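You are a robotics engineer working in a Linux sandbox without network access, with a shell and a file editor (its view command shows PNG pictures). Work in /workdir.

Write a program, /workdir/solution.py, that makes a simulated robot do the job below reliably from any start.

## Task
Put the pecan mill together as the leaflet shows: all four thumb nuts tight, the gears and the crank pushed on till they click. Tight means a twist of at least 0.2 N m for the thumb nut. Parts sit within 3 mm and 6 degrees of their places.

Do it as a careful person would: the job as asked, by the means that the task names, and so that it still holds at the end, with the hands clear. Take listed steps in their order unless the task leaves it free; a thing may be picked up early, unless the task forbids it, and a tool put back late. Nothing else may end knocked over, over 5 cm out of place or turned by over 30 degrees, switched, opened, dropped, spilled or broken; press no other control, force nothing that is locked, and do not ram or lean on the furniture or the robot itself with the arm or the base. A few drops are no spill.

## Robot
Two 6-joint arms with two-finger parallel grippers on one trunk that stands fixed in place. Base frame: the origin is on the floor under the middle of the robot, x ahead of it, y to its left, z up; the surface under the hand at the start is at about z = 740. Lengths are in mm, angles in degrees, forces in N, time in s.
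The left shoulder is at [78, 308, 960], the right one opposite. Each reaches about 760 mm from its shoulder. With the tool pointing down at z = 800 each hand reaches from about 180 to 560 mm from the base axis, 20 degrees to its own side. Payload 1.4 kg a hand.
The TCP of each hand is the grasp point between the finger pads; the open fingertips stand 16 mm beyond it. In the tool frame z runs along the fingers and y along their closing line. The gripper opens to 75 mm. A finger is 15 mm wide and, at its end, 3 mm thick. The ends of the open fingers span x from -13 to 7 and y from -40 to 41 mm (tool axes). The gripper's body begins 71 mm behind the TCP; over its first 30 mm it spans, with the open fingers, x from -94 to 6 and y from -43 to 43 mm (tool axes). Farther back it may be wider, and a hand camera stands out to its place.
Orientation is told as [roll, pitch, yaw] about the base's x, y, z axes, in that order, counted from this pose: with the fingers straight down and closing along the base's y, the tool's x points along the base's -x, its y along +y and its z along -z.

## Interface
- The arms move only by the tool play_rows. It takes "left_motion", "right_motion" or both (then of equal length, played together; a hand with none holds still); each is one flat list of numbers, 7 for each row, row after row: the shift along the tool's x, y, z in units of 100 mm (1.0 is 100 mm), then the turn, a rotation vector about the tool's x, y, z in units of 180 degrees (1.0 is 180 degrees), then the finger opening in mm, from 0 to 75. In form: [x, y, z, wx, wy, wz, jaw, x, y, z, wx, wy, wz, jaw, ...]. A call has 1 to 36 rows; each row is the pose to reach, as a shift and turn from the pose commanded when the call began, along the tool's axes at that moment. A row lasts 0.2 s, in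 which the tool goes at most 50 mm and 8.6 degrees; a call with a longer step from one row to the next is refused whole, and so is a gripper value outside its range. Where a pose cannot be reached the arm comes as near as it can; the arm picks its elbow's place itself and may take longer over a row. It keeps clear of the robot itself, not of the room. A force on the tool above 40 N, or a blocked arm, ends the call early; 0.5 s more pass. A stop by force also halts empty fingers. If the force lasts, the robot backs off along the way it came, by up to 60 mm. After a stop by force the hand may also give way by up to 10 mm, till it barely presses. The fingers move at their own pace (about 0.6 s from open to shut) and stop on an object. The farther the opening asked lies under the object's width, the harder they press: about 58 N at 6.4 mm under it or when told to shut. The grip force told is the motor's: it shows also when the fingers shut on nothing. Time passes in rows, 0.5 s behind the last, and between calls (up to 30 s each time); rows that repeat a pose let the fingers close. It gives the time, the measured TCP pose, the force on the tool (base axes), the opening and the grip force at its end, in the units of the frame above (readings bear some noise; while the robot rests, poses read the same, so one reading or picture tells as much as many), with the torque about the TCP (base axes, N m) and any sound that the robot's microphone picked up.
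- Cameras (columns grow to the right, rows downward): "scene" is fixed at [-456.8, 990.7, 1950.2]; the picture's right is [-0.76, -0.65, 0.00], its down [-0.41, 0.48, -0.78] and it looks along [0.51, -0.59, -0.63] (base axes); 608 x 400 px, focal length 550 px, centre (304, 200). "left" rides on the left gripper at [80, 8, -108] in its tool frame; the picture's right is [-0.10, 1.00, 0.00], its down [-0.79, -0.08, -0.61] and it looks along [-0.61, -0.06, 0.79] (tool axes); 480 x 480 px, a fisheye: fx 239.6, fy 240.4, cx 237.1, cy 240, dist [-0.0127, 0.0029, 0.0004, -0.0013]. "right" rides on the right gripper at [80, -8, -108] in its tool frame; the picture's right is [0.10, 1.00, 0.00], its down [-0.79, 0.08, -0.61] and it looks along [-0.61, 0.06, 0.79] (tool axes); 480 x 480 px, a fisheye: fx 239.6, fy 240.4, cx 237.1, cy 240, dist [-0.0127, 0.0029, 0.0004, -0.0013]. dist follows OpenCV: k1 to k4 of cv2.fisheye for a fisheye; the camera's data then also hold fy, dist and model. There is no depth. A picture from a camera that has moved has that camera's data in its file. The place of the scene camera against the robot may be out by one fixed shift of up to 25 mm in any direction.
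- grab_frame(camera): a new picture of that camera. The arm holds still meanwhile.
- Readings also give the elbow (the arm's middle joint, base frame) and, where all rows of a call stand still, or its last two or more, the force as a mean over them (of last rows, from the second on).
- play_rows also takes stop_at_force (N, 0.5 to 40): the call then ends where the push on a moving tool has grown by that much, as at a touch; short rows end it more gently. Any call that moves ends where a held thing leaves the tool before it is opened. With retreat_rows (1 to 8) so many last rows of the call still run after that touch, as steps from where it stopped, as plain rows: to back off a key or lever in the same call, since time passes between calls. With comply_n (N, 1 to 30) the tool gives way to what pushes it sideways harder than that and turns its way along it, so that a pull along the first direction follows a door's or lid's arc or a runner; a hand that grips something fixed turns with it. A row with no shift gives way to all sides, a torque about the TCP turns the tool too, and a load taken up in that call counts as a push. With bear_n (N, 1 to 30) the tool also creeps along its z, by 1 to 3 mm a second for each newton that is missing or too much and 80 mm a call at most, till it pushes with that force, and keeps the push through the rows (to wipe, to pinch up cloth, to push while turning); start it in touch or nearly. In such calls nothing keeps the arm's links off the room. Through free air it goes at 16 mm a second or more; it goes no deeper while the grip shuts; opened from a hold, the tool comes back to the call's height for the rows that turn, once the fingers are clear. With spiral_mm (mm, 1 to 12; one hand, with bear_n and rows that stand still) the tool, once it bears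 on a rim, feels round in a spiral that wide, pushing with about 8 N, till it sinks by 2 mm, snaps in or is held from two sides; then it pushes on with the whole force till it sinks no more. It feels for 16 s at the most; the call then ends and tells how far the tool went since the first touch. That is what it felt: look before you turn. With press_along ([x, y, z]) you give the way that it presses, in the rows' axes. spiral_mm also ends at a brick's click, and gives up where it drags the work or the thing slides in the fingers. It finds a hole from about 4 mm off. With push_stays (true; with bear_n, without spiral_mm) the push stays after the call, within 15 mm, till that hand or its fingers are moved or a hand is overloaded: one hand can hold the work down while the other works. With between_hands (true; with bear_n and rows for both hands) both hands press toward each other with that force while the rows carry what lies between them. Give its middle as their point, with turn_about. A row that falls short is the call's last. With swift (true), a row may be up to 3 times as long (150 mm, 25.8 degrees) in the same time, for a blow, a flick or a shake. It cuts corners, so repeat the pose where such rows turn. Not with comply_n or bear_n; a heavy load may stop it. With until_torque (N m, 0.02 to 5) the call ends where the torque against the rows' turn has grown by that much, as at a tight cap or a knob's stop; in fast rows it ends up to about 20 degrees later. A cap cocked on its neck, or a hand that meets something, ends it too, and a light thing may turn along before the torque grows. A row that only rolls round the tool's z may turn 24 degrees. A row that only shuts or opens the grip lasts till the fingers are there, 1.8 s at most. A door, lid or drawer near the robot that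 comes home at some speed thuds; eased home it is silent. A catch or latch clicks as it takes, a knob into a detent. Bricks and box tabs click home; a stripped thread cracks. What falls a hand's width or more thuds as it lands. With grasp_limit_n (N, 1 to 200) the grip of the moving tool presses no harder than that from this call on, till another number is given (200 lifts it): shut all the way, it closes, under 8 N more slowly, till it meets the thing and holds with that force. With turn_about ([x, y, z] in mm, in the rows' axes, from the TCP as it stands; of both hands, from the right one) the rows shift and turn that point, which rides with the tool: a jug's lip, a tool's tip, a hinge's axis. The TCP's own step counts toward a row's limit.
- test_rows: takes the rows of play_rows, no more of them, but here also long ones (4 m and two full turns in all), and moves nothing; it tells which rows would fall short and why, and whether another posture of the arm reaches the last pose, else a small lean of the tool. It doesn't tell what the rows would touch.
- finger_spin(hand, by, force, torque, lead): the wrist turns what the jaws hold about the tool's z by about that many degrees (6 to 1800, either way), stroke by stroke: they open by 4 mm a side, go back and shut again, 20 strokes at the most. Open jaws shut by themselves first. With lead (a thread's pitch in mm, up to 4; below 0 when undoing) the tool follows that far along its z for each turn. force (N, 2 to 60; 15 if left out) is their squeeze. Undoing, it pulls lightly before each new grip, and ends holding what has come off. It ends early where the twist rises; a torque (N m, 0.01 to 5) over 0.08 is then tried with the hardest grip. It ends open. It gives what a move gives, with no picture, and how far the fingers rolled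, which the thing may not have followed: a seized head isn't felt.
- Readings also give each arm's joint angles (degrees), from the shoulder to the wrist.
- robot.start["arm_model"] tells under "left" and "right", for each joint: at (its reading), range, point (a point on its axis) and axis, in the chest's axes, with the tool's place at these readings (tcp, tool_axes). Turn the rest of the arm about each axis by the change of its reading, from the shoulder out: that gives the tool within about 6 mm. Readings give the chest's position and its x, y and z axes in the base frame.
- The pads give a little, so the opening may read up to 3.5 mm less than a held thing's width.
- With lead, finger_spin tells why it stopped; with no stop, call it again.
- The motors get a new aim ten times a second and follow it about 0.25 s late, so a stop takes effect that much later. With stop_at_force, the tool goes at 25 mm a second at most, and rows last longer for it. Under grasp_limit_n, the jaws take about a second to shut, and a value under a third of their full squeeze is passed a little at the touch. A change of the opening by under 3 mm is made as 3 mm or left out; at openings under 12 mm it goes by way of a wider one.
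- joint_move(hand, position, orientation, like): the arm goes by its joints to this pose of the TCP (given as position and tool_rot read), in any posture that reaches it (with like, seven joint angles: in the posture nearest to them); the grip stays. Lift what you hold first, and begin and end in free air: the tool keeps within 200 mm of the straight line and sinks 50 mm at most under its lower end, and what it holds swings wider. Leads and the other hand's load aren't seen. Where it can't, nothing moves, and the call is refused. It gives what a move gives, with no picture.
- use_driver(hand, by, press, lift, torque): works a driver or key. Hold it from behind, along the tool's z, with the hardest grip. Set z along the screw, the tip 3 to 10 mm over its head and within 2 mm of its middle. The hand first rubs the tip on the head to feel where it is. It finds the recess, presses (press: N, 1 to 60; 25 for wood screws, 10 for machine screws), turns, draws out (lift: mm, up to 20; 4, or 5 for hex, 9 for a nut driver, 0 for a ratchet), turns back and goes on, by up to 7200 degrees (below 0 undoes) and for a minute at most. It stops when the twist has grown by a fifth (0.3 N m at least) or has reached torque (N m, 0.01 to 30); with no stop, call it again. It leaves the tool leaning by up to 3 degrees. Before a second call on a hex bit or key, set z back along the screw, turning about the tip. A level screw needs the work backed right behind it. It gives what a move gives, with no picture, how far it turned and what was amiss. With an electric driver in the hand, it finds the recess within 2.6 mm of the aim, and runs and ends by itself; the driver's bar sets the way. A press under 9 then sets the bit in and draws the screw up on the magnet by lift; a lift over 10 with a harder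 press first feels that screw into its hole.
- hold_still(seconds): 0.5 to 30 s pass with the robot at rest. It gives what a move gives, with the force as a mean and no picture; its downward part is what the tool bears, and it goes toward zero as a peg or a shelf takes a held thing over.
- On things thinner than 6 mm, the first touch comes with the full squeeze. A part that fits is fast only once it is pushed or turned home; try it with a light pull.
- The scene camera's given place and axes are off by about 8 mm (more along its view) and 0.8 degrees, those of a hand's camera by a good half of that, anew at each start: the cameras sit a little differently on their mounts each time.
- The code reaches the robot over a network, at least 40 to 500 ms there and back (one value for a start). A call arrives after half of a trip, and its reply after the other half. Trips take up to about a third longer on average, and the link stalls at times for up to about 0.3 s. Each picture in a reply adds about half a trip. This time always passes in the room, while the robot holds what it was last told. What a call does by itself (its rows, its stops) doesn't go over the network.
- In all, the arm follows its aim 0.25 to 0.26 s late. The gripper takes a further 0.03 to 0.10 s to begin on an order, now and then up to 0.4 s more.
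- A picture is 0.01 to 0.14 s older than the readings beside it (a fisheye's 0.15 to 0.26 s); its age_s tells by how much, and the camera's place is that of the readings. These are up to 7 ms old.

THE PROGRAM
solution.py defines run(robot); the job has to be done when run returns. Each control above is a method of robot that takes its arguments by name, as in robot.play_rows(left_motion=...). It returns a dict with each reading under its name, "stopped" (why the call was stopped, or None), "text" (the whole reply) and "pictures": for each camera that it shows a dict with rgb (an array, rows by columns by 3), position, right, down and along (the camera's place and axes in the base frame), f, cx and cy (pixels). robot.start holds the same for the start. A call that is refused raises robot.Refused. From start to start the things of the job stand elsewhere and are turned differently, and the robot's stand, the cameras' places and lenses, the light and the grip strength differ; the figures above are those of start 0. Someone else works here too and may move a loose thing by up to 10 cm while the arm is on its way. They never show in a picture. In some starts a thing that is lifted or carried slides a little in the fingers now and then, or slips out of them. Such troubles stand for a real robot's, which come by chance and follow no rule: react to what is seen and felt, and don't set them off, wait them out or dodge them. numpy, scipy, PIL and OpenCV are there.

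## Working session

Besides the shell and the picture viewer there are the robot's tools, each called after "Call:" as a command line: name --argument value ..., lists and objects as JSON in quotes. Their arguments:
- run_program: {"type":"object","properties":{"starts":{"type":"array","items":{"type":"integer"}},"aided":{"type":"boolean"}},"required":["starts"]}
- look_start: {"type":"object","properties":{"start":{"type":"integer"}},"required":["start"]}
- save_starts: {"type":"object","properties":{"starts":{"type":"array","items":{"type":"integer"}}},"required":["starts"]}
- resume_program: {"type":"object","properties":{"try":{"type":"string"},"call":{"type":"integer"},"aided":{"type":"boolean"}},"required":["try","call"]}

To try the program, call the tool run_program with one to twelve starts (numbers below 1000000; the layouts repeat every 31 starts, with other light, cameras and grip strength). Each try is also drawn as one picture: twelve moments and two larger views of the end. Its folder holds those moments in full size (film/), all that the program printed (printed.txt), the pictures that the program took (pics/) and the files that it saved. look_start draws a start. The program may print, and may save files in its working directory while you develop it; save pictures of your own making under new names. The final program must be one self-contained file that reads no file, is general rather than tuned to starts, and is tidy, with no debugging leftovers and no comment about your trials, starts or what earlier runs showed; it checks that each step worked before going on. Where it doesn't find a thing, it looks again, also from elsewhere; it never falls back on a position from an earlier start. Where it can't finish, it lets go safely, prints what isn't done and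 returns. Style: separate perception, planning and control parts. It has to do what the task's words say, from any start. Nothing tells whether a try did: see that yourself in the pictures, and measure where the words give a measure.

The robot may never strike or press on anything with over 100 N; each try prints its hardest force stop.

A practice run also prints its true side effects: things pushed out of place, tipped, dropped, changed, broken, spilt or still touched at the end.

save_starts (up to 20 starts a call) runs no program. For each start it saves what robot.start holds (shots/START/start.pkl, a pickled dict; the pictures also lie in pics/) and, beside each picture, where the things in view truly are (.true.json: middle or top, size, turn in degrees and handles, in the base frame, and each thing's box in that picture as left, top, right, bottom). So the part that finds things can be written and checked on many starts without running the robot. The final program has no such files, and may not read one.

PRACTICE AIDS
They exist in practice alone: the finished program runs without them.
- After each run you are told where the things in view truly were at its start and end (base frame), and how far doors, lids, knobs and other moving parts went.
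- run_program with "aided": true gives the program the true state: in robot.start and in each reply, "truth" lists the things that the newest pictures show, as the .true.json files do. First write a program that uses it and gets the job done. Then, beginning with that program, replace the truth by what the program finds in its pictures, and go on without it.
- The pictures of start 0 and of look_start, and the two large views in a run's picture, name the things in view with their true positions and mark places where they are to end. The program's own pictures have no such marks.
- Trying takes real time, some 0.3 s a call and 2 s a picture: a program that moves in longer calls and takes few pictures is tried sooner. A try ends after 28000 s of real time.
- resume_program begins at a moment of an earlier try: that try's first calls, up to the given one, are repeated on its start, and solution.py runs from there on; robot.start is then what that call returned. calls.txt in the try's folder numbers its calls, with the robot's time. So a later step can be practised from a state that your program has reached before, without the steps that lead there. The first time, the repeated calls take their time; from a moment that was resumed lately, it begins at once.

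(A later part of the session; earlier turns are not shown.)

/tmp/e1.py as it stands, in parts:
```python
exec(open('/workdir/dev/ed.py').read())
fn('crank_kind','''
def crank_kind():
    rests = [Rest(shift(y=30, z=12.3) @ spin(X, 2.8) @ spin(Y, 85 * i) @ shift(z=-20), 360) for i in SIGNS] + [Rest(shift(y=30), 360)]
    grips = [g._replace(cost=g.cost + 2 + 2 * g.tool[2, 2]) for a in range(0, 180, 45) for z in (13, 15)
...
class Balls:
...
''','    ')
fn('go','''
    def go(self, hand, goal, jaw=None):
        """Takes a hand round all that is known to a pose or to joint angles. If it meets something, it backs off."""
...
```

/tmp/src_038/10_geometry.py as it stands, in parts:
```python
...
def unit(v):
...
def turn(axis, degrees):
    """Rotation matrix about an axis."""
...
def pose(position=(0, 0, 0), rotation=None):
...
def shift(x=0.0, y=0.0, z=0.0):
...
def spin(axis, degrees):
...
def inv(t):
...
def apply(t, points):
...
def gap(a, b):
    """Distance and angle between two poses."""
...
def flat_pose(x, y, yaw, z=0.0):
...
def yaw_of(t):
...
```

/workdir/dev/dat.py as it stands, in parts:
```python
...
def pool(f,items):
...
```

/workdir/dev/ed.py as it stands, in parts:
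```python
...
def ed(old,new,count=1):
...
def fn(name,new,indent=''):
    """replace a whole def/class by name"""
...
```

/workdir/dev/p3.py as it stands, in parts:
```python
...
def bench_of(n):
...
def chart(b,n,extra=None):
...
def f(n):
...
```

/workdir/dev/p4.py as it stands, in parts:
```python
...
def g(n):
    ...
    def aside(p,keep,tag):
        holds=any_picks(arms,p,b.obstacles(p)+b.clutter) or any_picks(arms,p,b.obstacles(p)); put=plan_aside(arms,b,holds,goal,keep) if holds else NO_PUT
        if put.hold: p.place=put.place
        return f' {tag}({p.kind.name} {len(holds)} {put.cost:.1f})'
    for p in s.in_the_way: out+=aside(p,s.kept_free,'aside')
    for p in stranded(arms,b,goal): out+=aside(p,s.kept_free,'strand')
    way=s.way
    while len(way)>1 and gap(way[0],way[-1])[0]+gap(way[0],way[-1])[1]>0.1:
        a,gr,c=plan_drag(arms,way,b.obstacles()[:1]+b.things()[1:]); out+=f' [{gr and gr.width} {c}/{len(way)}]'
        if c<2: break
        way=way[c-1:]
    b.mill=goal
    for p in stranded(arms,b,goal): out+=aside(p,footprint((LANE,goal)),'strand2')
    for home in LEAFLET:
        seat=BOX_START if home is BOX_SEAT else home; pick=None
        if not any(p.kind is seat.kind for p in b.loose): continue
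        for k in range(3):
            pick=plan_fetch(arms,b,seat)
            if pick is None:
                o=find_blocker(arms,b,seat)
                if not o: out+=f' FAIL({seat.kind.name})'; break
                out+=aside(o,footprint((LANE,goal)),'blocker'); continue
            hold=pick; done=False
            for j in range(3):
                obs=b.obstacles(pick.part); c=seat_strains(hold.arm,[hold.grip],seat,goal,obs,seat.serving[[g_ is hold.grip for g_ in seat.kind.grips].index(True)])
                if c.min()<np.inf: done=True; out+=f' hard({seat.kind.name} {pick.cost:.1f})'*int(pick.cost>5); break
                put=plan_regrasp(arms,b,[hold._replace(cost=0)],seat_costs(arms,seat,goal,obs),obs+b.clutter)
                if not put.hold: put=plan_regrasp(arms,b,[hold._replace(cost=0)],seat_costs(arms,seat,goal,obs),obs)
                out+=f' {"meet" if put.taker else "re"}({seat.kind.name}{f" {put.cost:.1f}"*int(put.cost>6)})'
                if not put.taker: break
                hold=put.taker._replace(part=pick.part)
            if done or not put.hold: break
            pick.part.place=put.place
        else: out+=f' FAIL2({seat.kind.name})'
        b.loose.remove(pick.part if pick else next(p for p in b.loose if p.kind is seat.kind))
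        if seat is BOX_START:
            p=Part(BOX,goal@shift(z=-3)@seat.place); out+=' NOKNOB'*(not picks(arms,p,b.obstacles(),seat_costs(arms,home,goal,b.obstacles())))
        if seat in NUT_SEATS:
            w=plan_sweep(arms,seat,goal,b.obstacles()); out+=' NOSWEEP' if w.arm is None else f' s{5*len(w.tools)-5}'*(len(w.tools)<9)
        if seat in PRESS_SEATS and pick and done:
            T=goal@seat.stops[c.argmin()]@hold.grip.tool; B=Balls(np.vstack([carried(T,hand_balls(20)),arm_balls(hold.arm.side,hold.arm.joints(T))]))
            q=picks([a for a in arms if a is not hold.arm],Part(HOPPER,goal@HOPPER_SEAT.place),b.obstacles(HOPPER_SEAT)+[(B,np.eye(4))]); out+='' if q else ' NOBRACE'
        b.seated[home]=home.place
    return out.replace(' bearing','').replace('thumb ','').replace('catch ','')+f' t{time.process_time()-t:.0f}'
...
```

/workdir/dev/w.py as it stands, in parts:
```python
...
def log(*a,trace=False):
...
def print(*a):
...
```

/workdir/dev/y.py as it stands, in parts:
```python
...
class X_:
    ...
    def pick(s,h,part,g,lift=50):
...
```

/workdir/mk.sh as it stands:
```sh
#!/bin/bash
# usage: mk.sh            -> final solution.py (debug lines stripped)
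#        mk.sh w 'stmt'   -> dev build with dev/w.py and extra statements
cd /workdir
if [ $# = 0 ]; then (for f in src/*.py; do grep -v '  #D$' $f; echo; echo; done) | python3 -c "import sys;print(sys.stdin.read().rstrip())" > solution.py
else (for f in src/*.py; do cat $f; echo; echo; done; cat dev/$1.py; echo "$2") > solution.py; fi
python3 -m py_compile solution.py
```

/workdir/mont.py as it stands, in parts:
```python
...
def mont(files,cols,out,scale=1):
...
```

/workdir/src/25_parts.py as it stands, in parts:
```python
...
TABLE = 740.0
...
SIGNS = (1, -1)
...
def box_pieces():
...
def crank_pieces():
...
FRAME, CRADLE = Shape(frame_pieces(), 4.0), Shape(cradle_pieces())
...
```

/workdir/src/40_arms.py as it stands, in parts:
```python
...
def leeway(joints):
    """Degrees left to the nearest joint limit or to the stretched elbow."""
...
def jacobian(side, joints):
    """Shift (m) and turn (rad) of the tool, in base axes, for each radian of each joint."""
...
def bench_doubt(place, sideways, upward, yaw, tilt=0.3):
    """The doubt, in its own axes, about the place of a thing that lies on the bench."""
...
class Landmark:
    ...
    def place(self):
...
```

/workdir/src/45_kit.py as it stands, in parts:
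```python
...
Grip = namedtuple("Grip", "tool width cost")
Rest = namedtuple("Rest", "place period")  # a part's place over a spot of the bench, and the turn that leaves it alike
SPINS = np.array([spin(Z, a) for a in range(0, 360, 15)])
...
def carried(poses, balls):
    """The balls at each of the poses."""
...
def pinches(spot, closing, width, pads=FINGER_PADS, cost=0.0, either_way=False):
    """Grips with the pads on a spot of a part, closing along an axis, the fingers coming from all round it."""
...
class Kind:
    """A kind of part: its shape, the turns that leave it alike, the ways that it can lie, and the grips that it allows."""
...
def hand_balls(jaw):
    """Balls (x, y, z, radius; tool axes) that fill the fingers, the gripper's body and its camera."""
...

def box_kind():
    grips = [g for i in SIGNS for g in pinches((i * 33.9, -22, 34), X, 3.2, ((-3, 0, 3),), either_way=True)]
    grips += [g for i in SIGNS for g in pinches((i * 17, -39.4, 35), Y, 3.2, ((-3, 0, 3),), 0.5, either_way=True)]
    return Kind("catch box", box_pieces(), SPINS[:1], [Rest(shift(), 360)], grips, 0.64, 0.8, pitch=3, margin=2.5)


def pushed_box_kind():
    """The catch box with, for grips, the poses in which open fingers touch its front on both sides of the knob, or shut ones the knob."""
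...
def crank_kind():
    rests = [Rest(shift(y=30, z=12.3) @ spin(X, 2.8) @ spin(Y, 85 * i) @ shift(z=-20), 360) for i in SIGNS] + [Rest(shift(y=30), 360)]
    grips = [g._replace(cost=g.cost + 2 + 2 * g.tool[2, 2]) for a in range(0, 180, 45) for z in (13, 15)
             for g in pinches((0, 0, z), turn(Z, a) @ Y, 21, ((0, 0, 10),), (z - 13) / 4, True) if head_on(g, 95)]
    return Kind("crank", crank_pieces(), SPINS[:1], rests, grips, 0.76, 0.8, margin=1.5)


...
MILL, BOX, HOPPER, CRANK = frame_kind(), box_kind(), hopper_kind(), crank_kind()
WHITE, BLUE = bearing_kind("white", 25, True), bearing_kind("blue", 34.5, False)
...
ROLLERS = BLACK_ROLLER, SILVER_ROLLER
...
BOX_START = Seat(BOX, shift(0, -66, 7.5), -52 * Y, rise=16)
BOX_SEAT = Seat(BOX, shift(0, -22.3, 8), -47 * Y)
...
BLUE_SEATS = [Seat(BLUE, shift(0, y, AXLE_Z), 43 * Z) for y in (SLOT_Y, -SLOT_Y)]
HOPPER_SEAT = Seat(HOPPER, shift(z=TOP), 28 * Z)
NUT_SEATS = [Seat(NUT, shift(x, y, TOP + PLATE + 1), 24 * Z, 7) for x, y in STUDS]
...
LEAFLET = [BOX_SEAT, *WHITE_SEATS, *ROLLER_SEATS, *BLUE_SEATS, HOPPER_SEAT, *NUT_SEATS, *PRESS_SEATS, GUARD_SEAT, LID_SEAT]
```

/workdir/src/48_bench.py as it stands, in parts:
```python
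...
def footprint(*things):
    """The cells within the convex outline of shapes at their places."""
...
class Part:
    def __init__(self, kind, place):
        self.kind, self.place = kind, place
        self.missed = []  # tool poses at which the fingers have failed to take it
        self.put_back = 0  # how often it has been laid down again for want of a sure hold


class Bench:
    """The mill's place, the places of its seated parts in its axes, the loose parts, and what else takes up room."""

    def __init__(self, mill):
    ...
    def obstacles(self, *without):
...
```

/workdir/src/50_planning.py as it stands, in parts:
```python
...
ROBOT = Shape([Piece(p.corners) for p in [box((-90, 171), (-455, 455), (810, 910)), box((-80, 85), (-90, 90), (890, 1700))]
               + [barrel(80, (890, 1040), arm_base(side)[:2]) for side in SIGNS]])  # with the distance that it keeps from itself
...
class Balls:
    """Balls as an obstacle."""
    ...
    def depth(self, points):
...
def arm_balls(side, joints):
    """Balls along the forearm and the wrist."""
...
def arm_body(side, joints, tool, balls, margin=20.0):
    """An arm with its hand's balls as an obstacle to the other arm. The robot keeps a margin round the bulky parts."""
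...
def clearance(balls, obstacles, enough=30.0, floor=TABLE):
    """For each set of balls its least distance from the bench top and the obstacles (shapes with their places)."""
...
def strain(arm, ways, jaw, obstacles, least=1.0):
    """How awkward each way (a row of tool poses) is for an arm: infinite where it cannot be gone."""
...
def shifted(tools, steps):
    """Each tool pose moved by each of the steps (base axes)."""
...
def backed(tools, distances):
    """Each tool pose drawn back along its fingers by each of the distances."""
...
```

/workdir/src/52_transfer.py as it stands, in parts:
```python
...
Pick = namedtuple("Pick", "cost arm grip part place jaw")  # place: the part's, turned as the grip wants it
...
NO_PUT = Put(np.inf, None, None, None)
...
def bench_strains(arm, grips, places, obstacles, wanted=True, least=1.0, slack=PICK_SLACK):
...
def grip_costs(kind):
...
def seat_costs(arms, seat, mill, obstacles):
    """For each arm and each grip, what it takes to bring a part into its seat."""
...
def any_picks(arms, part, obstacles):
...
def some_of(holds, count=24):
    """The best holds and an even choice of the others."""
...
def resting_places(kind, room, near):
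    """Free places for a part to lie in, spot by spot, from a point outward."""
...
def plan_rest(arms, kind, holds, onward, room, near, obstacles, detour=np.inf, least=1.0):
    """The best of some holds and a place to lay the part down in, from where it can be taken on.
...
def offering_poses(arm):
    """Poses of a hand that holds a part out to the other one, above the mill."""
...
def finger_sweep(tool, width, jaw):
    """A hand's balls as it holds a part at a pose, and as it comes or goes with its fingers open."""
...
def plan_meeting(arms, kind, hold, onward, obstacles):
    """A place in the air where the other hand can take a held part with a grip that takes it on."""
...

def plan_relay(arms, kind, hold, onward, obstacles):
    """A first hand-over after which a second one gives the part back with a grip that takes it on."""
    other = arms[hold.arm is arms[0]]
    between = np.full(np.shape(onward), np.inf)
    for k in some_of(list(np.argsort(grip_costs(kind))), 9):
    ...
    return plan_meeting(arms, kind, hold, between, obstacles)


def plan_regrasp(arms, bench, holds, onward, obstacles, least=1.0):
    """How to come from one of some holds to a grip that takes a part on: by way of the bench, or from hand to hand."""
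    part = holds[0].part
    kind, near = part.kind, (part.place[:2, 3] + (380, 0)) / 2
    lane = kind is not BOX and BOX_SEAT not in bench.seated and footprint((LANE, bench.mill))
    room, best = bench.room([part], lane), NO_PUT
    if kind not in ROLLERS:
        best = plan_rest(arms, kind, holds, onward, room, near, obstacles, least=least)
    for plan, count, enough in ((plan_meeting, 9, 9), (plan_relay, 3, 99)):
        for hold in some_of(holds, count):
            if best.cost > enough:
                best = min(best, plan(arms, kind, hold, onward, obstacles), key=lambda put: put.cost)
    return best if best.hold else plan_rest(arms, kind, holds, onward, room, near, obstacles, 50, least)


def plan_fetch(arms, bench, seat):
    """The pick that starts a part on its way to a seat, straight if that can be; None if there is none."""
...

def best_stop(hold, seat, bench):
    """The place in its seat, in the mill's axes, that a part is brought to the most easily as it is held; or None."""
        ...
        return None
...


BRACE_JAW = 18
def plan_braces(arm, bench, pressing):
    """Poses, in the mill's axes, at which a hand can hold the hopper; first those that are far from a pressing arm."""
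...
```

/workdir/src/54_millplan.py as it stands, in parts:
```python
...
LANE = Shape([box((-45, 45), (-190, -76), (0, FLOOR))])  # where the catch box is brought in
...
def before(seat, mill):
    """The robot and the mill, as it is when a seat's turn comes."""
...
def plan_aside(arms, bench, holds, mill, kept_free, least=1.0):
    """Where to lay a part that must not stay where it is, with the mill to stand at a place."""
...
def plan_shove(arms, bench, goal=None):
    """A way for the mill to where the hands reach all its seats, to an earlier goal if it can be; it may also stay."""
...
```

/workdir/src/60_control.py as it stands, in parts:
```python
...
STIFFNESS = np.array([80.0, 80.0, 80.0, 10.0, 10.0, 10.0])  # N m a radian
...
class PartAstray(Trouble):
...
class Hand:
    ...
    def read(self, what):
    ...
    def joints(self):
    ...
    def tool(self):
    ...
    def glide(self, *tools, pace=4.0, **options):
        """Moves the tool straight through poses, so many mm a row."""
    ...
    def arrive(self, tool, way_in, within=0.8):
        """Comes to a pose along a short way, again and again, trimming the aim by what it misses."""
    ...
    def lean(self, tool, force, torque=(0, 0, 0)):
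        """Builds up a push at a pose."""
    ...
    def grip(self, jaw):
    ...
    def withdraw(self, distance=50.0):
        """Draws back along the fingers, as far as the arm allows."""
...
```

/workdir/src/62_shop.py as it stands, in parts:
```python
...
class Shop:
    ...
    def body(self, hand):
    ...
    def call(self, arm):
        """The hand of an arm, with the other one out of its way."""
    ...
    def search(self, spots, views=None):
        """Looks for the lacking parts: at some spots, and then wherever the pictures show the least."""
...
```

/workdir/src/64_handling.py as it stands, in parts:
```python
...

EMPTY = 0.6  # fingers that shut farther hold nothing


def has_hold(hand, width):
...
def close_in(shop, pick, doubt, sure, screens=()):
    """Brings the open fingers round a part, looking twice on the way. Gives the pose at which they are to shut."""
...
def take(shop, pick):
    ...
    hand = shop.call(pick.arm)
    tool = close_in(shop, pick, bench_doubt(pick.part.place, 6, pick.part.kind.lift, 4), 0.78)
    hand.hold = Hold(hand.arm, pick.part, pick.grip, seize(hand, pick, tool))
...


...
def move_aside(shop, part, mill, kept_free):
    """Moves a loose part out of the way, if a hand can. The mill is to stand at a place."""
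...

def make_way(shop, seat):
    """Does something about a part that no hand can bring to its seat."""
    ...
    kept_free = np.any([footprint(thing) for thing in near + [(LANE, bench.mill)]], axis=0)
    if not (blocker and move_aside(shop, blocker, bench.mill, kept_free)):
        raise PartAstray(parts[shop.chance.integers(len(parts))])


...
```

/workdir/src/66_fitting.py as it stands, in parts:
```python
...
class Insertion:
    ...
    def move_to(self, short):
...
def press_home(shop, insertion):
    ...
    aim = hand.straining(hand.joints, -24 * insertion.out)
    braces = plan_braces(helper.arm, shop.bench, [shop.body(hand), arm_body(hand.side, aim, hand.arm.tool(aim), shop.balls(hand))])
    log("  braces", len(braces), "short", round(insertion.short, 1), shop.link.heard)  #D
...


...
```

```bash
cd /workdir; grep -n "def arm_body\|def joint_line\|def retrace\|def put_back\|^PLAY\|^BARRED\|def body" src/*.py; grep -c "plan_braces" dev/p4.py; python3 - <<'E'
s=open('/tmp/e1.py').read()
rest=s[s.index("fn('go','''"):]
head="""exec(open('/workdir/dev/ed.py').read())
p='/workdir/src/66_fitting.py'; t=open(p).read()
t=t.replace('    def go(self, short):','    def move_to(self, short):').replace('self.go(aim)','self.move_to(aim)').replace('self.go(min(short','self.move_to(min(short'); open(p,'w').write(t)
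"""
open('/tmp/e2.py','w').write(head+rest)
E
python3 /tmp/e2.py && echo APPLIED; ./mk.sh w && python3 dev/names.py
```

```text
src/45_kit.py:137:PLAY = {BOX: 8.0, WHITE: 7.0, BLUE: 7.0, HOPPER: 6.0, NUT: 4.5, BLACK_GEAR: 9.0, BRASS_GEAR: 9.0, CRANK: 9.0}  # mm short, yet in
src/50_planning.py:5:BARRED = 1e4  # the cost of a step that is not clear
src/50_planning.py:26:def arm_body(side, joints, tool, balls, margin=20.0):
src/50_planning.py:72:def joint_line(a, b):
src/62_shop.py:32:    def body(self, hand):
0
APPLIED
undefined set()
unused {None, 'forget', 'persistent_id', 'persistent_load', '_Shop', 'truth', '_'}
```

```bash
cd /workdir; sed -i 's/plan_drag(arms,way,b.obstacles()\[:1\]+b.things()\[1:\])/plan_drag(arms,b,way,[])/; s/^        way=way\[c-1:\]/        way=way[c-1:]; b.mill=way[0]/' dev/p4.py && python3 - <<'E'
s=open('/workdir/dev/p4.py').read()
a=s.index("            T=goal@seat.stops[c.argmin()]"); b=s.index("        b.seated[home]")
s=s[:a]+"""            T=goal@seat.stops[c.argmin()]@hold.grip.tool; J=hold.arm.joints(T); aim=J+np.degrees(jacobian(hold.arm.side,J).T@np.r_[-24*goal[:3,:3]@seat.out,0,0,0]/STIFFNESS)
            q=plan_braces([a for a in arms if a is not hold.arm][0],b,[arm_body(hold.arm.side,j,hold.arm.tool(j),hand_balls(20)) for j in (J,aim)]); out+=f' b{len(q)}'*(len(q)<8)
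            if seat.kind is CRANK: out+=f' crank{np.degrees(np.arccos(-hold.grip.tool[2,2])):.0f}/{leeway(aim):.0f}'
"""+s[b:]
a=s.index("        if seat is BOX_START:"); b=s.index("        if seat in NUT_SEATS")
s=s[:a]+s[b:]
open('/workdir/dev/p4.py','w').write(s)
E
cat > dev/b1.py <<'E'
exec(open('/workdir/dev/p3.py').read().split('def f(n)')[0])
def g(n):
    arms,b=bench_of(n); s=plan_shove(arms,b); goal=s.way[-1]
    for p in s.in_the_way:
        holds=any_picks(arms,p,b.obstacles(p)+b.clutter) or any_picks(arms,p,b.obstacles(p)); put=plan_aside(arms,b,holds,goal,s.kept_free) if holds else NO_PUT
        if put.hold: p.place=put.place
    b.mill=goal; p=[q for q in b.loose if q.kind is BOX][0]
    on=seat_costs(arms,BOX_START,goal,b.obstacles(p)); out=f'{n} goal {goal[:2,3].round()} {yaw_of(goal):.0f} box {p.place[:2,3].round()} {yaw_of(p.place):.0f}\n'
    for a in range(2):
        out+=str([(BOX.grips[k].tool[:3,3].round().tolist(),BOX.grips[k].tool[:3,2].round(1).tolist(),round(on[a,k],1),bool(BOX.handy[k])) for k in np.argsort(on[a])[:4] if on[a,k]<np.inf])+f' {np.isfinite(on[a]).sum()}\n'
    room=b.room([p],footprint((LANE,goal)))
    out+=str([(pl[0,:2,3].round().tolist(),len(pl)) for pl in resting_places(BOX,room,(p.place[:2,3]+(380,0))/2)])
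    return out,chart(b,n,room>40)
R=pool(g,[68,78]); print('\n'.join(r[0] for r in R)); mont([r[1] for r in R],2,'/workdir/v/a.jpg')
E
python3 dev/b1.py
```

```text
68 goal [480. 100.] -90 box [616. 456.] -120
[([-20.0, -39.0, 37.0], [0.2, 0.0, -1.0], np.float64(1.9), True), ([13.0, -39.0, 35.0], [0.6, 0.0, -0.8], np.float64(1.9), True), ([-20.0, -39.0, 38.0], [0.0, 0.0, -1.0], np.float64(1.9), True), ([13.0, -39.0, 35.0], [0.8, 0.0, -0.6], np.float64(2.0), True)] 5
[([-13.0, -39.0, 35.0], [-0.8, 0.0, -0.6], np.float64(1.9), True), ([-13.0, -39.0, 35.0], [-0.6, 0.0, -0.8], np.float64(1.9), True), ([20.0, -39.0, 37.0], [-0.2, 0.0, -1.0], np.float64(2.2), True)] 3
[([604.0, 192.0], 3), ([652.0, 60.0], 18), ([604.0, 144.0], 2), ([616.0, 96.0], 8), ([652.0, 12.0], 18), ([700.0, 48.0], 18), ([664.0, 456.0], 18), ([664.0, 108.0], 4), ([604.0, 48.0], 2), ([700.0, 0.0], 18), ([652.0, -36.0], 18), ([652.0, 408.0], 1), ([748.0, 72.0], 16), ([604.0, 0.0], 4), ([712.0, 432.0], 11), ([604.0, -60.0], 18), ([616.0, 456.0], 3), ([700.0, -48.0], 18), ([520.0, -60.0], 2), ([856.0, 360.0], 18), ([760.0, 408.0], 4), ([748.0, 24.0], 6), ([892.0, 324.0], 18), ([820.0, 396.0], 18), ([796.0, 84.0], 2), ([892.0, 240.0], 18), ([700.0, 492.0], 1), ([808.0, 348.0], 1), ([652.0, -84.0], 2), ([748.0, -24.0], 2), ([844.0, 312.0], 6), ([892.0, 192.0], 11), ([844.0, 96.0], 1), ([892.0, 120.0], 8), ([748.0, -72.0], 1), ([868.0, 408.0], 3), ([556.0, -336.0], 2), ([748.0, -384.0], 1), ([760.0, -468.0], 18), ([724.0, -504.0], 14), ([688.0, -540.0], 5), ([772.0, -516.0], 2)]
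78 goal [480. 100.] -90 box [ 652. -276.] 140
[([-20.0, -39.0, 37.0], [0.2, 0.0, -1.0], np.float64(1.9), True), ([13.0, -39.0, 35.0], [0.6, 0.0, -0.8], np.float64(1.9), True), ([-20.0, -39.0, 38.0], [0.0, 0.0, -1.0], np.float64(1.9), True), ([-19.0, -39.0, 38.0], [-0.2, 0.0, -1.0], np.float64(2.0), True)] 5
[([-13.0, -39.0, 35.0], [-0.8, 0.0, -0.6], np.float64(1.9), True), ([-13.0, -39.0, 35.0], [-0.6, 0.0, -0.8], np.float64(1.9), True), ([20.0, -39.0, 37.0], [-0.2, 0.0, -1.0], np.float64(2.2), True)] 3
[([652.0, -228.0], 1), ([652.0, -276.0], 5), ([640.0, -324.0], 16), ([604.0, 48.0], 1), ([652.0, -372.0], 18), ([616.0, 96.0], 5), ([652.0, 132.0], 18), ([676.0, -420.0], 18), ([700.0, 144.0], 18), ([604.0, 144.0], 2), ([748.0, 156.0], 18), ([700.0, -468.0], 18), ([796.0, 168.0], 18), ([688.0, -516.0], 18), ([844.0, 192.0], 18), ([892.0, 192.0], 18), ([868.0, 240.0], 18), ([844.0, 144.0], 4), ([796.0, 216.0], 6), ([892.0, 144.0], 5), ([880.0, 288.0], 18), ([820.0, 264.0], 2), ([880.0, 336.0], 18), ([832.0, 312.0], 6), ([808.0, 408.0], 18), ([844.0, 372.0], 18), ([724.0, 456.0], 18), ([772.0, 444.0], 18), ([760.0, 396.0], 3), ([676.0, 456.0], 2), ([892.0, 384.0], 3)]
```

View /workdir/v/a.jpg

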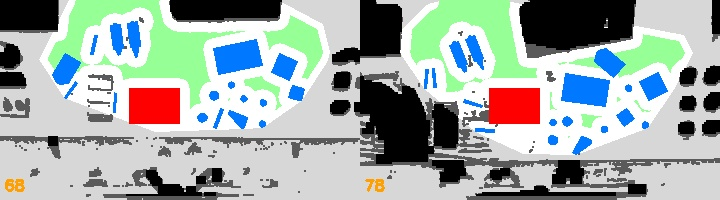

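```bash
cd /workdir; cat > /tmp/e3.py <<'EOF'
exec(open('/workdir/dev/ed.py').read())
fn('box_kind','''
def box_kind():
    spots = [((i * 33.9, y, 34), X, cost) for i in SIGNS for y, cost in ((-22, 0), (38, 0.5))]
    spots += [((i * 17, y, 35), Y, cost) for i in SIGNS for y, cost in ((-39.4, 0.5), (56.4, 1))]
    grips = [g for spot, closing, cost in spots for g in pinches(spot, closing, 3.2, ((-3, 0, 3),), cost, True)]
    return Kind("catch box", box_pieces(), SPINS[:1], [Rest(shift(), 360)], grips, 0.64, 0.8, pitch=3, margin=2.5)
''')
ed('''    return Kind("crank", crank_pieces()''','''    grips += pinches((0, -31, 2.5), Z, 4, ((0, 0, 10),), 1, True)
    return Kind("crank", crank_pieces()''')
ed('''def best_stop(hold''','''Rake = namedtuple("Rake", "cost arm tool step")
RAKE_HOVER = 10


def plan_rake(arms, bench, part):
    """A stroke of a shut hand that, pressing on a part's top, draws it to where it can be picked up; or None."""
    shape, obstacles = part.kind.shape, bench.obstacles(part)
    top = np.r_[apply(part.place, shape.centre)[:2], apply(part.place, shape.corners)[:, 2].max() + 2]
    tools = np.array([pose(top, turn(Z, yaw)) @ shift(x=7) @ spin(Y, 90 + slope) @ spin(Z, 90 * i) @ shift(z=-15.5)
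                      for yaw in range(0, 360, 15) for slope in (22, 28, 35, 45, 55) for i in SIGNS])
    room, rakes = bench.room([part]), []
    for step in (length * turn(Z, angle) @ X for angle in range(0, 360, 30) for length in (45, 75)):
        lane = room[footprint((shape, part.place), (shape, shift(*step) @ part.place))].min()
        ways = shifted(tools, [0 * Z, step / 2, step, step + 30 * Z])
        ways = np.concatenate([backed(shift(z=RAKE_HOVER) @ tools, (55, 0)), ways], axis=1)
        for arm in arms:
            costs = strain(arm, ways, 0, obstacles) + tools[:, :3, 2] @ (2 * unit(step) - 3 * Z) + 12 / (lane + 4)
            rakes.append(Rake(costs.min(), arm, tools[costs.argmin()], step))
    rakes = [rake for rake in sorted(rakes, key=lambda rake: rake.cost) if rake.cost < np.inf]
    for plan in (picks, any_picks):
        for rake in rakes[:12]:
            if plan(arms, Part(part.kind, shift(*0.7 * rake.step) @ part.place), obstacles):
                return rake
    return next(iter(rakes), None)


def best_stop(hold''')
ed('''def make_way(shop, seat):''','''def rake_in(shop, part):
    """Draws a part that no hand can take over the bench, with shut fingers on its top. False if that cannot be either."""
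    rake = plan_rake(shop.arms, shop.bench, part)
    if rake:
        log("rake", part.kind.name, part.place[:3, 3].round(), rake.arm.side, round(rake.cost, 1), rake.step, "z", rake.tool[:3, 2])  #D
        hand, grip = shop.call(rake.arm), Grip(inv(part.place) @ shift(z=RAKE_HOVER) @ rake.tool, 0, 0)
        above = close_in(shop, Pick(0, rake.arm, grip, part, part.place, 0), part.doubt, SURE)
        hand.arrive(above, -6 * Z, 2)
        tool = shift(z=-RAKE_HOVER) @ above
        hand.glide(tool, pace=2)
        hand.lean(tool, -2.2 * Z)
        hand.glide(shift(*rake.step) @ tool, pace=2, force=-2.2 * Z + unit(rake.step))
        log("  raked", (hand.tool - tool)[:3, 3])  #D
        hand.glide(shift(*rake.step + 30 * Z) @ tool)
        hand.withdraw(30)
        shop.bench.loose.remove(part)
        shop.search([part.place[:3, 3] + 0.7 * rake.step])
    return bool(rake)


def make_way(shop, seat):''')
ed('''    if not (blocker and move_aside(shop, blocker, bench.mill, kept_free)):
        raise PartAstray(parts[shop.chance.integers(len(parts))])
''','''    part = parts[shop.chance.integers(len(parts))]
    if not (blocker and move_aside(shop, blocker, bench.mill, kept_free) or rake_in(shop, part)):
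        raise PartAstray(part)
''')
ed("bench_doubt(pick.part.place, 6, pick.part.kind.lift, 4), 0.78)","pick.part.doubt, SURE)")
ed('''EMPTY = 0.6  # fingers that shut farther hold nothing
''','''EMPTY = 0.6  # fingers that shut farther hold nothing
SURE = 0.78  # the match at which a part counts as seen where it is expected
''')
ed('''for want of a sure hold
''','''for want of a sure hold

    @property
    def doubt(self):
        return bench_doubt(self.place, 6, self.kind.lift, 4)
''')
p='/workdir/dev/p4.py'; s=open(p).read()
s=s.replace("""                if not o: out+=f' FAIL({seat.kind.name})'; break
""","""                if not o:
                    q=[p for p in b.loose if p.kind is seat.kind][0]; r=plan_rake(arms,b,q)
                    if not r: out+=f' FAIL({seat.kind.name})'; break
                    out+=f' RAKE({seat.kind.name} {q.place[:2,3].round()} {r.arm.side} {r.cost:.1f} {r.step[:2].round()} {r.tool[:3,2].round(2)})'; q.place=shift(*r.step)@q.place; continue
""")
open(p,'w').write(s)
EOF
python3 /tmp/e3.py && ./mk.sh w && python3 dev/names.py && time python3 dev/p4.py 64 65 68 71 77 78 79 84 93 94 66 88
```

```text
undefined set()
unused {None, 'persistent_id', '_Shop', 'persistent_load', 'truth', '_', 'forget'}
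64 -30>(380 100 -30) aside(box 16 7.0) strand(crank 0 inf) [6 4/4] strand2(crank 0 inf) re(box) re(white) RAKE(white [164. 321.] 1 4.5 [75.  0.] [-0.82  0.   -0.57]) b7 FAIL(crank) t46
65 -88>(480 -100 -90) aside(crank 13 7.4) aside(nut 17 5.0) aside(hopper 15 2.3) [6 8/8] re(white) re(white) meet(black roller) meet(silver roller) re(blue) b0 b0 b4 crank40/43 t33
68 178>(480 100 -90) aside(box 12 7.7) aside(white 21 5.5) [18 10/21] [None 0/12] re(box 50.7) re(box 50.7) re(box 50.7) FAIL2(box) re(white) meet(black roller) meet(silver roller 6.0) meet(silver roller) hard(silver roller 5.3) re(nut) b2 b6 b5 crank40/47 t35
71 1>(480 -100 -90) aside(nut 17 4.9) aside(hopper 12 3.4) aside(hopper lid 20 1.8) [18 18/18] hard(box 5.2) re(white) meet(black roller) meet(silver roller) re(blue) b0 b0 b0 crank50/42 t26
77 -89>(480 75 -90) aside(box 19 3.3) aside(blue 20 4.4) aside(finger guard 21 1.9) aside(black gear 18 4.2) [6 6/6] re(white) re(white) meet(black roller) meet(silver roller 6.0) meet(silver roller) hard(nut 5.6) b2 b6 b2 crank40/41 t27
78 100>(480 100 -90) aside(box 21 7.4) [18 8/21] [6 14/14] re(box 50.5) re(box 50.5) re(box 50.5) FAIL2(box) re(white) meet(black roller) meet(silver roller 6.0) meet(silver roller) b2 b5 re(crank) b4 crank40/48 t48
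79 -92>(480 150 -90) [6 5/5] re(box) b0 b0 re(crank) b0 crank40/41 t24
84 5>(480 125 -90) aside(crank 7 8.3) [18 13/13] meet(black roller) meet(silver roller 6.2) meet(silver roller) re(blue) hard(blue 9.2) RAKE(nut [ 748. -149.] -1 0.9 [-39. -22.] [ 0.85  0.23 -0.47]) hard(nut 5.8) b2 b2 b5 crank40/44 t35
93 -91>(480 -50 -105) aside(nut 16 4.8) strand(nut 0 inf) [6 6/6] strand2(nut 0 inf) re(white) re(white) meet(black roller) re(blue) s35 RAKE(nut [660.  22.] 1 3.4 [-39.  23.] [ 0.46 -0.8  -0.37]) b0 b0 b0 crank60/7 t33
94 89>(420 -175 -180) aside(black gear 17 3.9) aside(hopper 12 1.8) aside(crank 12 7.7) aside(finger guard 22 1.7) aside(nut 16 4.8) aside(white 19 7.9) [18 19/24] [6 6/6] re(white) re(white) meet(black roller) meet(silver roller) re(blue) RAKE(blue [481. 368.] 1 1.0 [-39.  23.] [ 0.76 -0.44 -0.47]) RAKE(blue [442. 390.] 1 1.1 [-39. -22.] [ 0.62  0.62 -0.47]) RAKE(blue [403. 368.] 1 2.8 [39. 22.] [ 0.44 -0.76 -0.47]) FAIL2(blue) b6 re(brass gear) b0 crank60/20 t109
66 176>(380 0 -180) aside(blue 20 3.1) aside(white 22 4.1) [6 10/10] re(box) meet(black roller) meet(silver roller) re(brass gear) re(crank) b6 crank50/34 t36
88 178>(460 -175 -60) aside(black gear 13 5.0) aside(hopper 14 inf) aside(finger guard 23 2.8) aside(nut 17 4.8) strand(hopper 14 inf) [18 24/31] [6 8/8] strand2(hopper 0 inf) re(box) re(white) re(white) meet(black roller) meet(silver roller) re(blue) FAIL(hopper) s30 b1 b2 re(crank) b2 crank40/37 t34
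real	4m26.405s
user	8m7.558s
sys	0m1.090s
```

```bash
cd /workdir; cat > dev/b1.py <<'E'
exec(open('/workdir/dev/p3.py').read().split('def f(n)')[0])
def g(n):
    arms,b=bench_of(n); s=plan_shove(arms,b); goal=s.way[-1]
    for p in s.in_the_way:
        holds=any_picks(arms,p,b.obstacles(p)+b.clutter) or any_picks(arms,p,b.obstacles(p)); put=plan_aside(arms,b,holds,goal,s.kept_free) if holds else NO_PUT
        if put.hold: p.place=put.place
    b.mill=goal; out=f'{n} '
    if n==94:
        for s_ in LEAFLET[:6]: b.seated[s_]=s_.place
        seat=BLUE_SEATS[1]
        for ob in (before(seat,goal),b.obstacles(*b.loose),b.obstacles(*[p for p in b.loose if p.kind is BLUE])): out+=str(seat_costs(arms,seat,goal,ob).min(axis=1))
        return out+str([c[1][:2,3] for c in b.cradles])
    p=[q for q in b.loose if q.kind is BOX][0]; ob=b.obstacles(p)
    on=seat_costs(arms,BOX_START,goal,ob); holds=any_picks(arms,p,ob)
    for h in holds:
        m=plan_meeting(arms,BOX,h,on,ob); out+=f'\n {h.arm.side} {h.grip.tool[:3,3].round()} {h.grip.tool[:3,2].round(1)} x{h.grip.tool[:3,0].round(1)} {h.cost:.1f} meet {m.cost:.1f}'
    return out
print('\n'.join(pool(g,[68,94])))
E
python3 dev/b1.py
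```

```text
68 
 1 [34. 34. 34.] [ 0.   0.8 -0.6] x[-0.  -0.6 -0.8] 1.4 meet inf
 1 [34. 34. 34.] [ 0.   0.6 -0.8] x[-0.  -0.8 -0.6] 1.7 meet inf
 1 [-34.  34.  34.] [ 0.   0.6 -0.8] x[-0.  -0.8 -0.6] 1.8 meet inf
94 [1.72 1.22][1.72 1.22][1.72 1.22][array([707.54, 278.01]), array([713.75, 209.94])]
```

```bash
cd /workdir; cat > /tmp/e4.py <<'EOF'
exec(open('/workdir/dev/ed.py').read())
fn('plan_relay','''
def relay_costs(arms, part, onward, obstacles):
    """For each arm and some of a part's grips, what it takes to hand the part over to a grip that takes it on."""
    kind, costs = part.kind, np.full(np.shape(onward), np.inf)
    for side, arm in enumerate(arms):
        for k in some_of(list(np.argsort(grip_costs(kind))), 15):
            costs[side, k] = plan_meeting(arms, kind, Pick(0, arm, kind.grips[k], part, None, 0), onward, obstacles).cost
    return costs
''')
fn('plan_regrasp','''
def plan_regrasp(arms, bench, holds, onward, obstacles, least=1.0):
    """How to come from one of some holds to a grip that takes a part on: by way of the bench, or from hand to hand."""
    part = holds[0].part
    kind, near = part.kind, (part.place[:2, 3] + (380, 0)) / 2
    room = bench.room([part], kind is not BOX and BOX_SEAT not in bench.seated and footprint((LANE, bench.mill)))
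    for relayed in (False, True):
        costs = relay_costs(arms, part, onward, obstacles) if relayed else onward
        best = NO_PUT if kind in ROLLERS else plan_rest(arms, kind, holds, costs, room, near, obstacles, least=least)
        for hold in some_of(holds, 9):
            if best.cost > 9 + 9 * relayed:
                best = min(best, plan_meeting(arms, kind, hold, costs, obstacles), key=lambda put: put.cost)
        if best.hold:
            return best
    return plan_rest(arms, kind, holds, onward, room, near, obstacles, 50, least)
''')
fn('plan_braces','''
def plan_braces(arm, bench, pressing, aimed):
    """Poses, in the mill's axes, at which a hand can hold the hopper; first those far from the other arm and its aim."""
    places = bench.mill @ HOPPER_SEAT.place @ HOPPER.turns
    strains = bench_strains(arm, HOPPER.grips, places, bench.obstacles(HOPPER_SEAT))
    tools = (places @ np.array([grip.tool for grip in HOPPER.grips])[:, None])[np.isfinite(strains)]
    balls = np.concatenate([carried(tools, hand_balls(BRACE_JAW)), arm_balls(arm.side, arm.joints(tools))], axis=1)
    room, ahead = [clearance(balls, [body], 100, -np.inf) for body in (pressing, aimed)]
    return [inv(bench.mill) @ tools[k] for k in np.argsort(strains[np.isfinite(strains)] - (room + ahead) / 50) if room[k] > -10]
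''')
ed("[shop.body(hand), arm_body(hand.side, aim, hand.arm.tool(aim), shop.balls(hand))])","shop.body(hand), arm_body(hand.side, aim, hand.arm.tool(aim), shop.balls(hand)))")
ed('''    top = np.r_[apply(part.place, shape.centre)[:2], apply(part.place, shape.corners)[:, 2].max() + 2]
    tools = np.array([pose(top, turn(Z, yaw)) @ shift(x=7) @ spin(Y, 90 + slope) @ spin(Z, 90 * i) @ shift(z=-15.5)
                      for yaw in range(0, 360, 15) for slope in (22, 28, 35, 45, 55) for i in SIGNS])
''','''    tools = np.array([pose(summit(shape, part.place), turn(Z, yaw)) @ shift(7, 0, 2) @ spin(Y, 90 + slope) @ spin(Z, roll) @ shift(z=-15.5)
                      for yaw in range(0, 360, 15) for slope in (22, 28, 36, 45, 55) for roll in range(0, 360, 90)])
''')
ed('''def plan_rake(arms''','''def summit(shape, place):
    """The spot on the top of a lying thing that is the nearest to its middle."""
    offsets = np.mgrid[-60:61:2, -60:61:2, 0:1].reshape(3, -1).T
    spots = np.r_[apply(place, shape.centre)[:2], apply(place, shape.corners)[:, 2].max()] + offsets
    return spots[np.argmin(np.linalg.norm(offsets, axis=1) + 99 * (shape.depth(apply(inv(place), spots - 2 * Z)) > 0))]


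def plan_rake(arms''')
p='/workdir/dev/p4.py'; s=open(p).read()
s=s.replace("b,[arm_body(hold","b,*[arm_body(hold").replace("q=[p for p in b.loose if p.kind is seat.kind][0]; r=","q=[p for p in b.loose if p.kind is seat.kind][0]; out+=f' picks{len(any_picks(arms,q,b.obstacles(q)))} on{seat_costs(arms,seat,goal,b.obstacles(q)).min():.1f}'; r=")
open(p,'w').write(s)
EOF
python3 /tmp/e4.py && time python3 dev/p4.py 94 68 64 78 65 71 93 79
```

```text
94 89>(420 -175 -180) aside(black gear 17 3.9) aside(hopper 12 1.8) aside(crank 12 7.7) aside(finger guard 22 1.7) aside(nut 16 4.8) aside(white 19 7.9) [18 19/24] [6 6/6] re(white) re(white) meet(black roller) meet(silver roller) re(blue) picks0 on1.2 RAKE(blue [481. 368.] 1 1.0 [-39.  23.] [ 0.76 -0.44 -0.47]) picks0 on1.2 RAKE(blue [442. 390.] 1 1.1 [-39. -22.] [ 0.62  0.62 -0.47]) picks0 on1.2 RAKE(blue [403. 368.] 1 2.8 [39. 22.] [ 0.44 -0.76 -0.47]) FAIL2(blue) re(brass gear) b0 crank60/20 t127
68 178>(480 100 -90) aside(box 12 7.7) aside(white 21 5.5) [18 10/21] [None 0/12] re(box 50.7) re(box 50.7) re(box 50.7) FAIL2(box) re(white) meet(black roller) meet(silver roller 6.0) meet(silver roller) hard(silver roller 5.3) re(nut) crank40/47 t47
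64 -30>(380 100 -30) aside(box 16 7.0) strand(crank 0 inf) [6 4/4] strand2(crank 0 inf) re(box) re(white) picks0 on1.3 RAKE(white [164. 321.] 1 4.5 [75.  0.] [-0.81  0.   -0.59]) picks0 on1.5 FAIL(crank) t57
78 100>(480 100 -90) aside(box 21 7.4) [18 8/21] [6 14/14] re(box 50.5) re(box 50.5) re(box 50.5) FAIL2(box) re(white) meet(black roller) meet(silver roller) meet(silver roller) re(crank) crank40/48 t62
65 -88>(480 -100 -90) aside(crank 13 7.4) aside(nut 17 5.0) aside(hopper 15 2.3) [6 8/8] re(white) re(white) meet(black roller) meet(silver roller) re(blue) b3 b3 crank40/43 t37
71 1>(480 -100 -90) aside(nut 17 4.9) aside(hopper 12 3.4) aside(hopper lid 20 1.8) [18 18/18] hard(box 5.2) re(white) meet(black roller) meet(silver roller) re(blue) b3 b3 b0 crank50/42 t29
93 -91>(480 -50 -105) aside(nut 16 4.8) strand(nut 0 inf) [6 6/6] strand2(nut 0 inf) re(white) re(white) meet(black roller) re(blue) s35 picks0 on1.0 RAKE(nut [660.  22.] 1 1.9 [ 0. 45.] [ 0.57 -0.57 -0.59]) b6 b0 crank60/7 t40
79 -92>(480 150 -90) [6 5/5] re(box) b2 b0 re(crank) b0 crank40/41 t27
real	3m44.277s
user	7m6.849s
sys	0m1.297s
```

```bash
cd /workdir; cat > dev/b1.py <<'E'
exec(open('/workdir/dev/p3.py').read().split('def f(n)')[0])
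def g(n):
    arms,b=bench_of(n); out=f'{n} '
    if n==94: return out+str([(p.place.round(2).tolist()) for p in b.loose if p.kind is BLUE])
    if n==64:
        p=[q for q in b.loose if q.kind is CRANK][0]; return out+str(p.place.round(2).tolist())+str(summit(CRANK.shape,p.place))+str([(q.kind.name,q.place[:2,3].round()) for q in b.loose if gap(q.place,p.place)[0]<150])+str(b.mill[:2,3])
    goal=flat_pose(480,100,-90,TABLE); b.mill=goal
    p=[q for q in b.loose if q.kind is BOX][0]; ob=[(ROBOT,np.eye(4)),(FRAME,goal)]
    on=seat_costs(arms,BOX_START,goal,ob)
    for a in arms:
        c=[(plan_meeting(arms,BOX,Pick(0,a,h,p,None,0),on,ob).cost,k) for k,h in enumerate(BOX.grips)]
        out+=f'\n{len(c)} '+str([(round(float(x),1),BOX.grips[k].tool[:3,3].round().tolist(),BOX.grips[k].tool[:3,2].round(1).tolist(),bool(BOX.handy[k])) for x,k in c if x<np.inf])
    return out
print('\n'.join(pool(g,[68,94,64])))
E
time python3 dev/b1.py
```

```text
68 
60 []
60 []
94 [[[-1.0, 0.0, -0.02, 480.53], [-0.02, -0.0, 1.0, 367.64], [0.0, 1.0, 0.0, 742.69], [0.0, 0.0, 0.0, 1.0]], [[1.0, 0.04, -0.0, 596.83], [-0.04, 1.0, 0.0, 367.15], [0.0, -0.0, 1.0, 740.03], [0.0, 0.0, 0.0, 1.0]]]
64 [[-0.0, -0.27, 0.96, 150.65], [0.0, -0.96, -0.27, 92.25], [1.0, 0.0, 0.0, 750.56], [0.0, 0.0, 0.0, 1.0]][164.67  94.3  761.16][('crank', array([151.,  92.])), ('thumb nut', array([232., -22.]))][396.86  45.26]
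real	0m9.135s
user	0m9.486s
sys	0m0.282s
```

```bash
cd /workdir; cat > dev/b1.py <<'E'
exec(open('/workdir/dev/p3.py').read().split('def f(n)')[0])
arms,b=bench_of(68); goal=flat_pose(480,100,-90,TABLE); b.mill=goal
ob=[(ROBOT,np.eye(4)),(FRAME,goal)]; on=seat_costs(arms,BOX_START,goal,ob)
giver,taker=arms; offers=offering_poses(giver); print(len(offers))
for h in BOX.grips:
    if h.tool[1,3]<50: continue
    giving=np.vstack(finger_sweep(h.tool,h.width,h.width+8)); out=[]
    for k in np.flatnonzero(on[1]<np.inf):
        g=BOX.grips[k]; room=clearance(finger_sweep(g.tool,g.width,17),[(Balls(giving),np.eye(4))],floor=-np.inf).min()
        free=leeway(taker.joints(backed(offers@inv(h.tool)@g.tool,(0,55)))).min(axis=1)
        out.append((round(room),round(free.max()),int((free>11.5).sum())))
    print(h.tool[:3,3].round(),h.tool[:3,2].round(1),h.tool[:3,0].round(1),out)
print([(BOX.grips[k].tool[:3,2].round(1),BOX.grips[k].tool[:3,0].round(1)) for k in np.flatnonzero(on[1]<np.inf)])
E
time python3 dev/b1.py
```

```text
503
[13. 56. 34.] [ 0.9  0.  -0.5] [-0.5  0.  -0.9] [(-2, 46, 120), (1, 45, 89), (-1, 47, 104)]
[13. 56. 35.] [ 0.8  0.  -0.6] [-0.6  0.  -0.8] [(-2, 47, 119), (-2, 48, 105), (-1, 48, 117)]
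[13. 56. 35.] [ 0.6  0.  -0.8] [-0.8  0.  -0.6] [(-2, 48, 116), (-1, 48, 117), (-2, 46, 129)]
[20. 56. 37.] [-0.2  0.  -1. ] [ 1.  -0.  -0.2] [(-2, 37, 52), (-2, 48, 77), (-2, 47, 66)]
[20. 56. 38.] [-0.  0. -1.] [ 1. -0. -0.] [(-2, 40, 61), (-1, 45, 81), (-2, 48, 76)]
[19. 56. 38.] [ 0.2 -0.  -1. ] [ 1.  -0.   0.2] [(-1, 46, 58), (-1, 49, 86), (-2, 45, 79)]
[19. 56. 39.] [ 0.3 -0.  -0.9] [ 0.9 -0.   0.3] [(-2, 48, 61), (5, 47, 87), (0, 49, 86)]
[-20.  56.  37.] [ 0.2  0.  -1. ] [-1.   0.  -0.2] [(-2, 47, 90), (-2, 47, 119), (-2, 48, 116)]
[-20.  56.  38.] [ 0.  0. -1.] [-1.  0. -0.] [(-2, 46, 60), (-2, 48, 116), (-2, 45, 107)]
[-19.  56.  38.] [-0.2  0.  -1. ] [-1.   0.   0.2] [(-1, 39, 40), (-2, 45, 107), (-2, 49, 99)]
[-19.  56.  39.] [-0.3  0.  -0.9] [-0.9  0.   0.3] [(-1, 34, 28), (-2, 49, 99), (-2, 47, 88)]
[-13.  56.  34.] [-0.9  0.  -0.5] [ 0.5 -0.  -0.9] [(-2, 38, 39), (-2, 40, 49), (-1, 36, 38)]
[-13.  56.  35.] [-0.8  0.  -0.6] [ 0.6 -0.  -0.8] [(-2, 37, 38), (-2, 37, 52), (-2, 40, 49)]
[-13.  56.  35.] [-0.6  0.  -0.8] [ 0.8 -0.  -0.6] [(-2, 37, 38), (-2, 40, 61), (-2, 37, 52)]
[(array([-0.2,  0. , -1. ]), array([ 1. , -0. , -0.2])), (array([-0.8,  0. , -0.6]), array([ 0.6, -0. , -0.8])), (array([-0.6,  0. , -0.8]), array([ 0.8, -0. , -0.6]))]
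real	0m2.420s
user	0m2.978s
sys	0m0.141s
```

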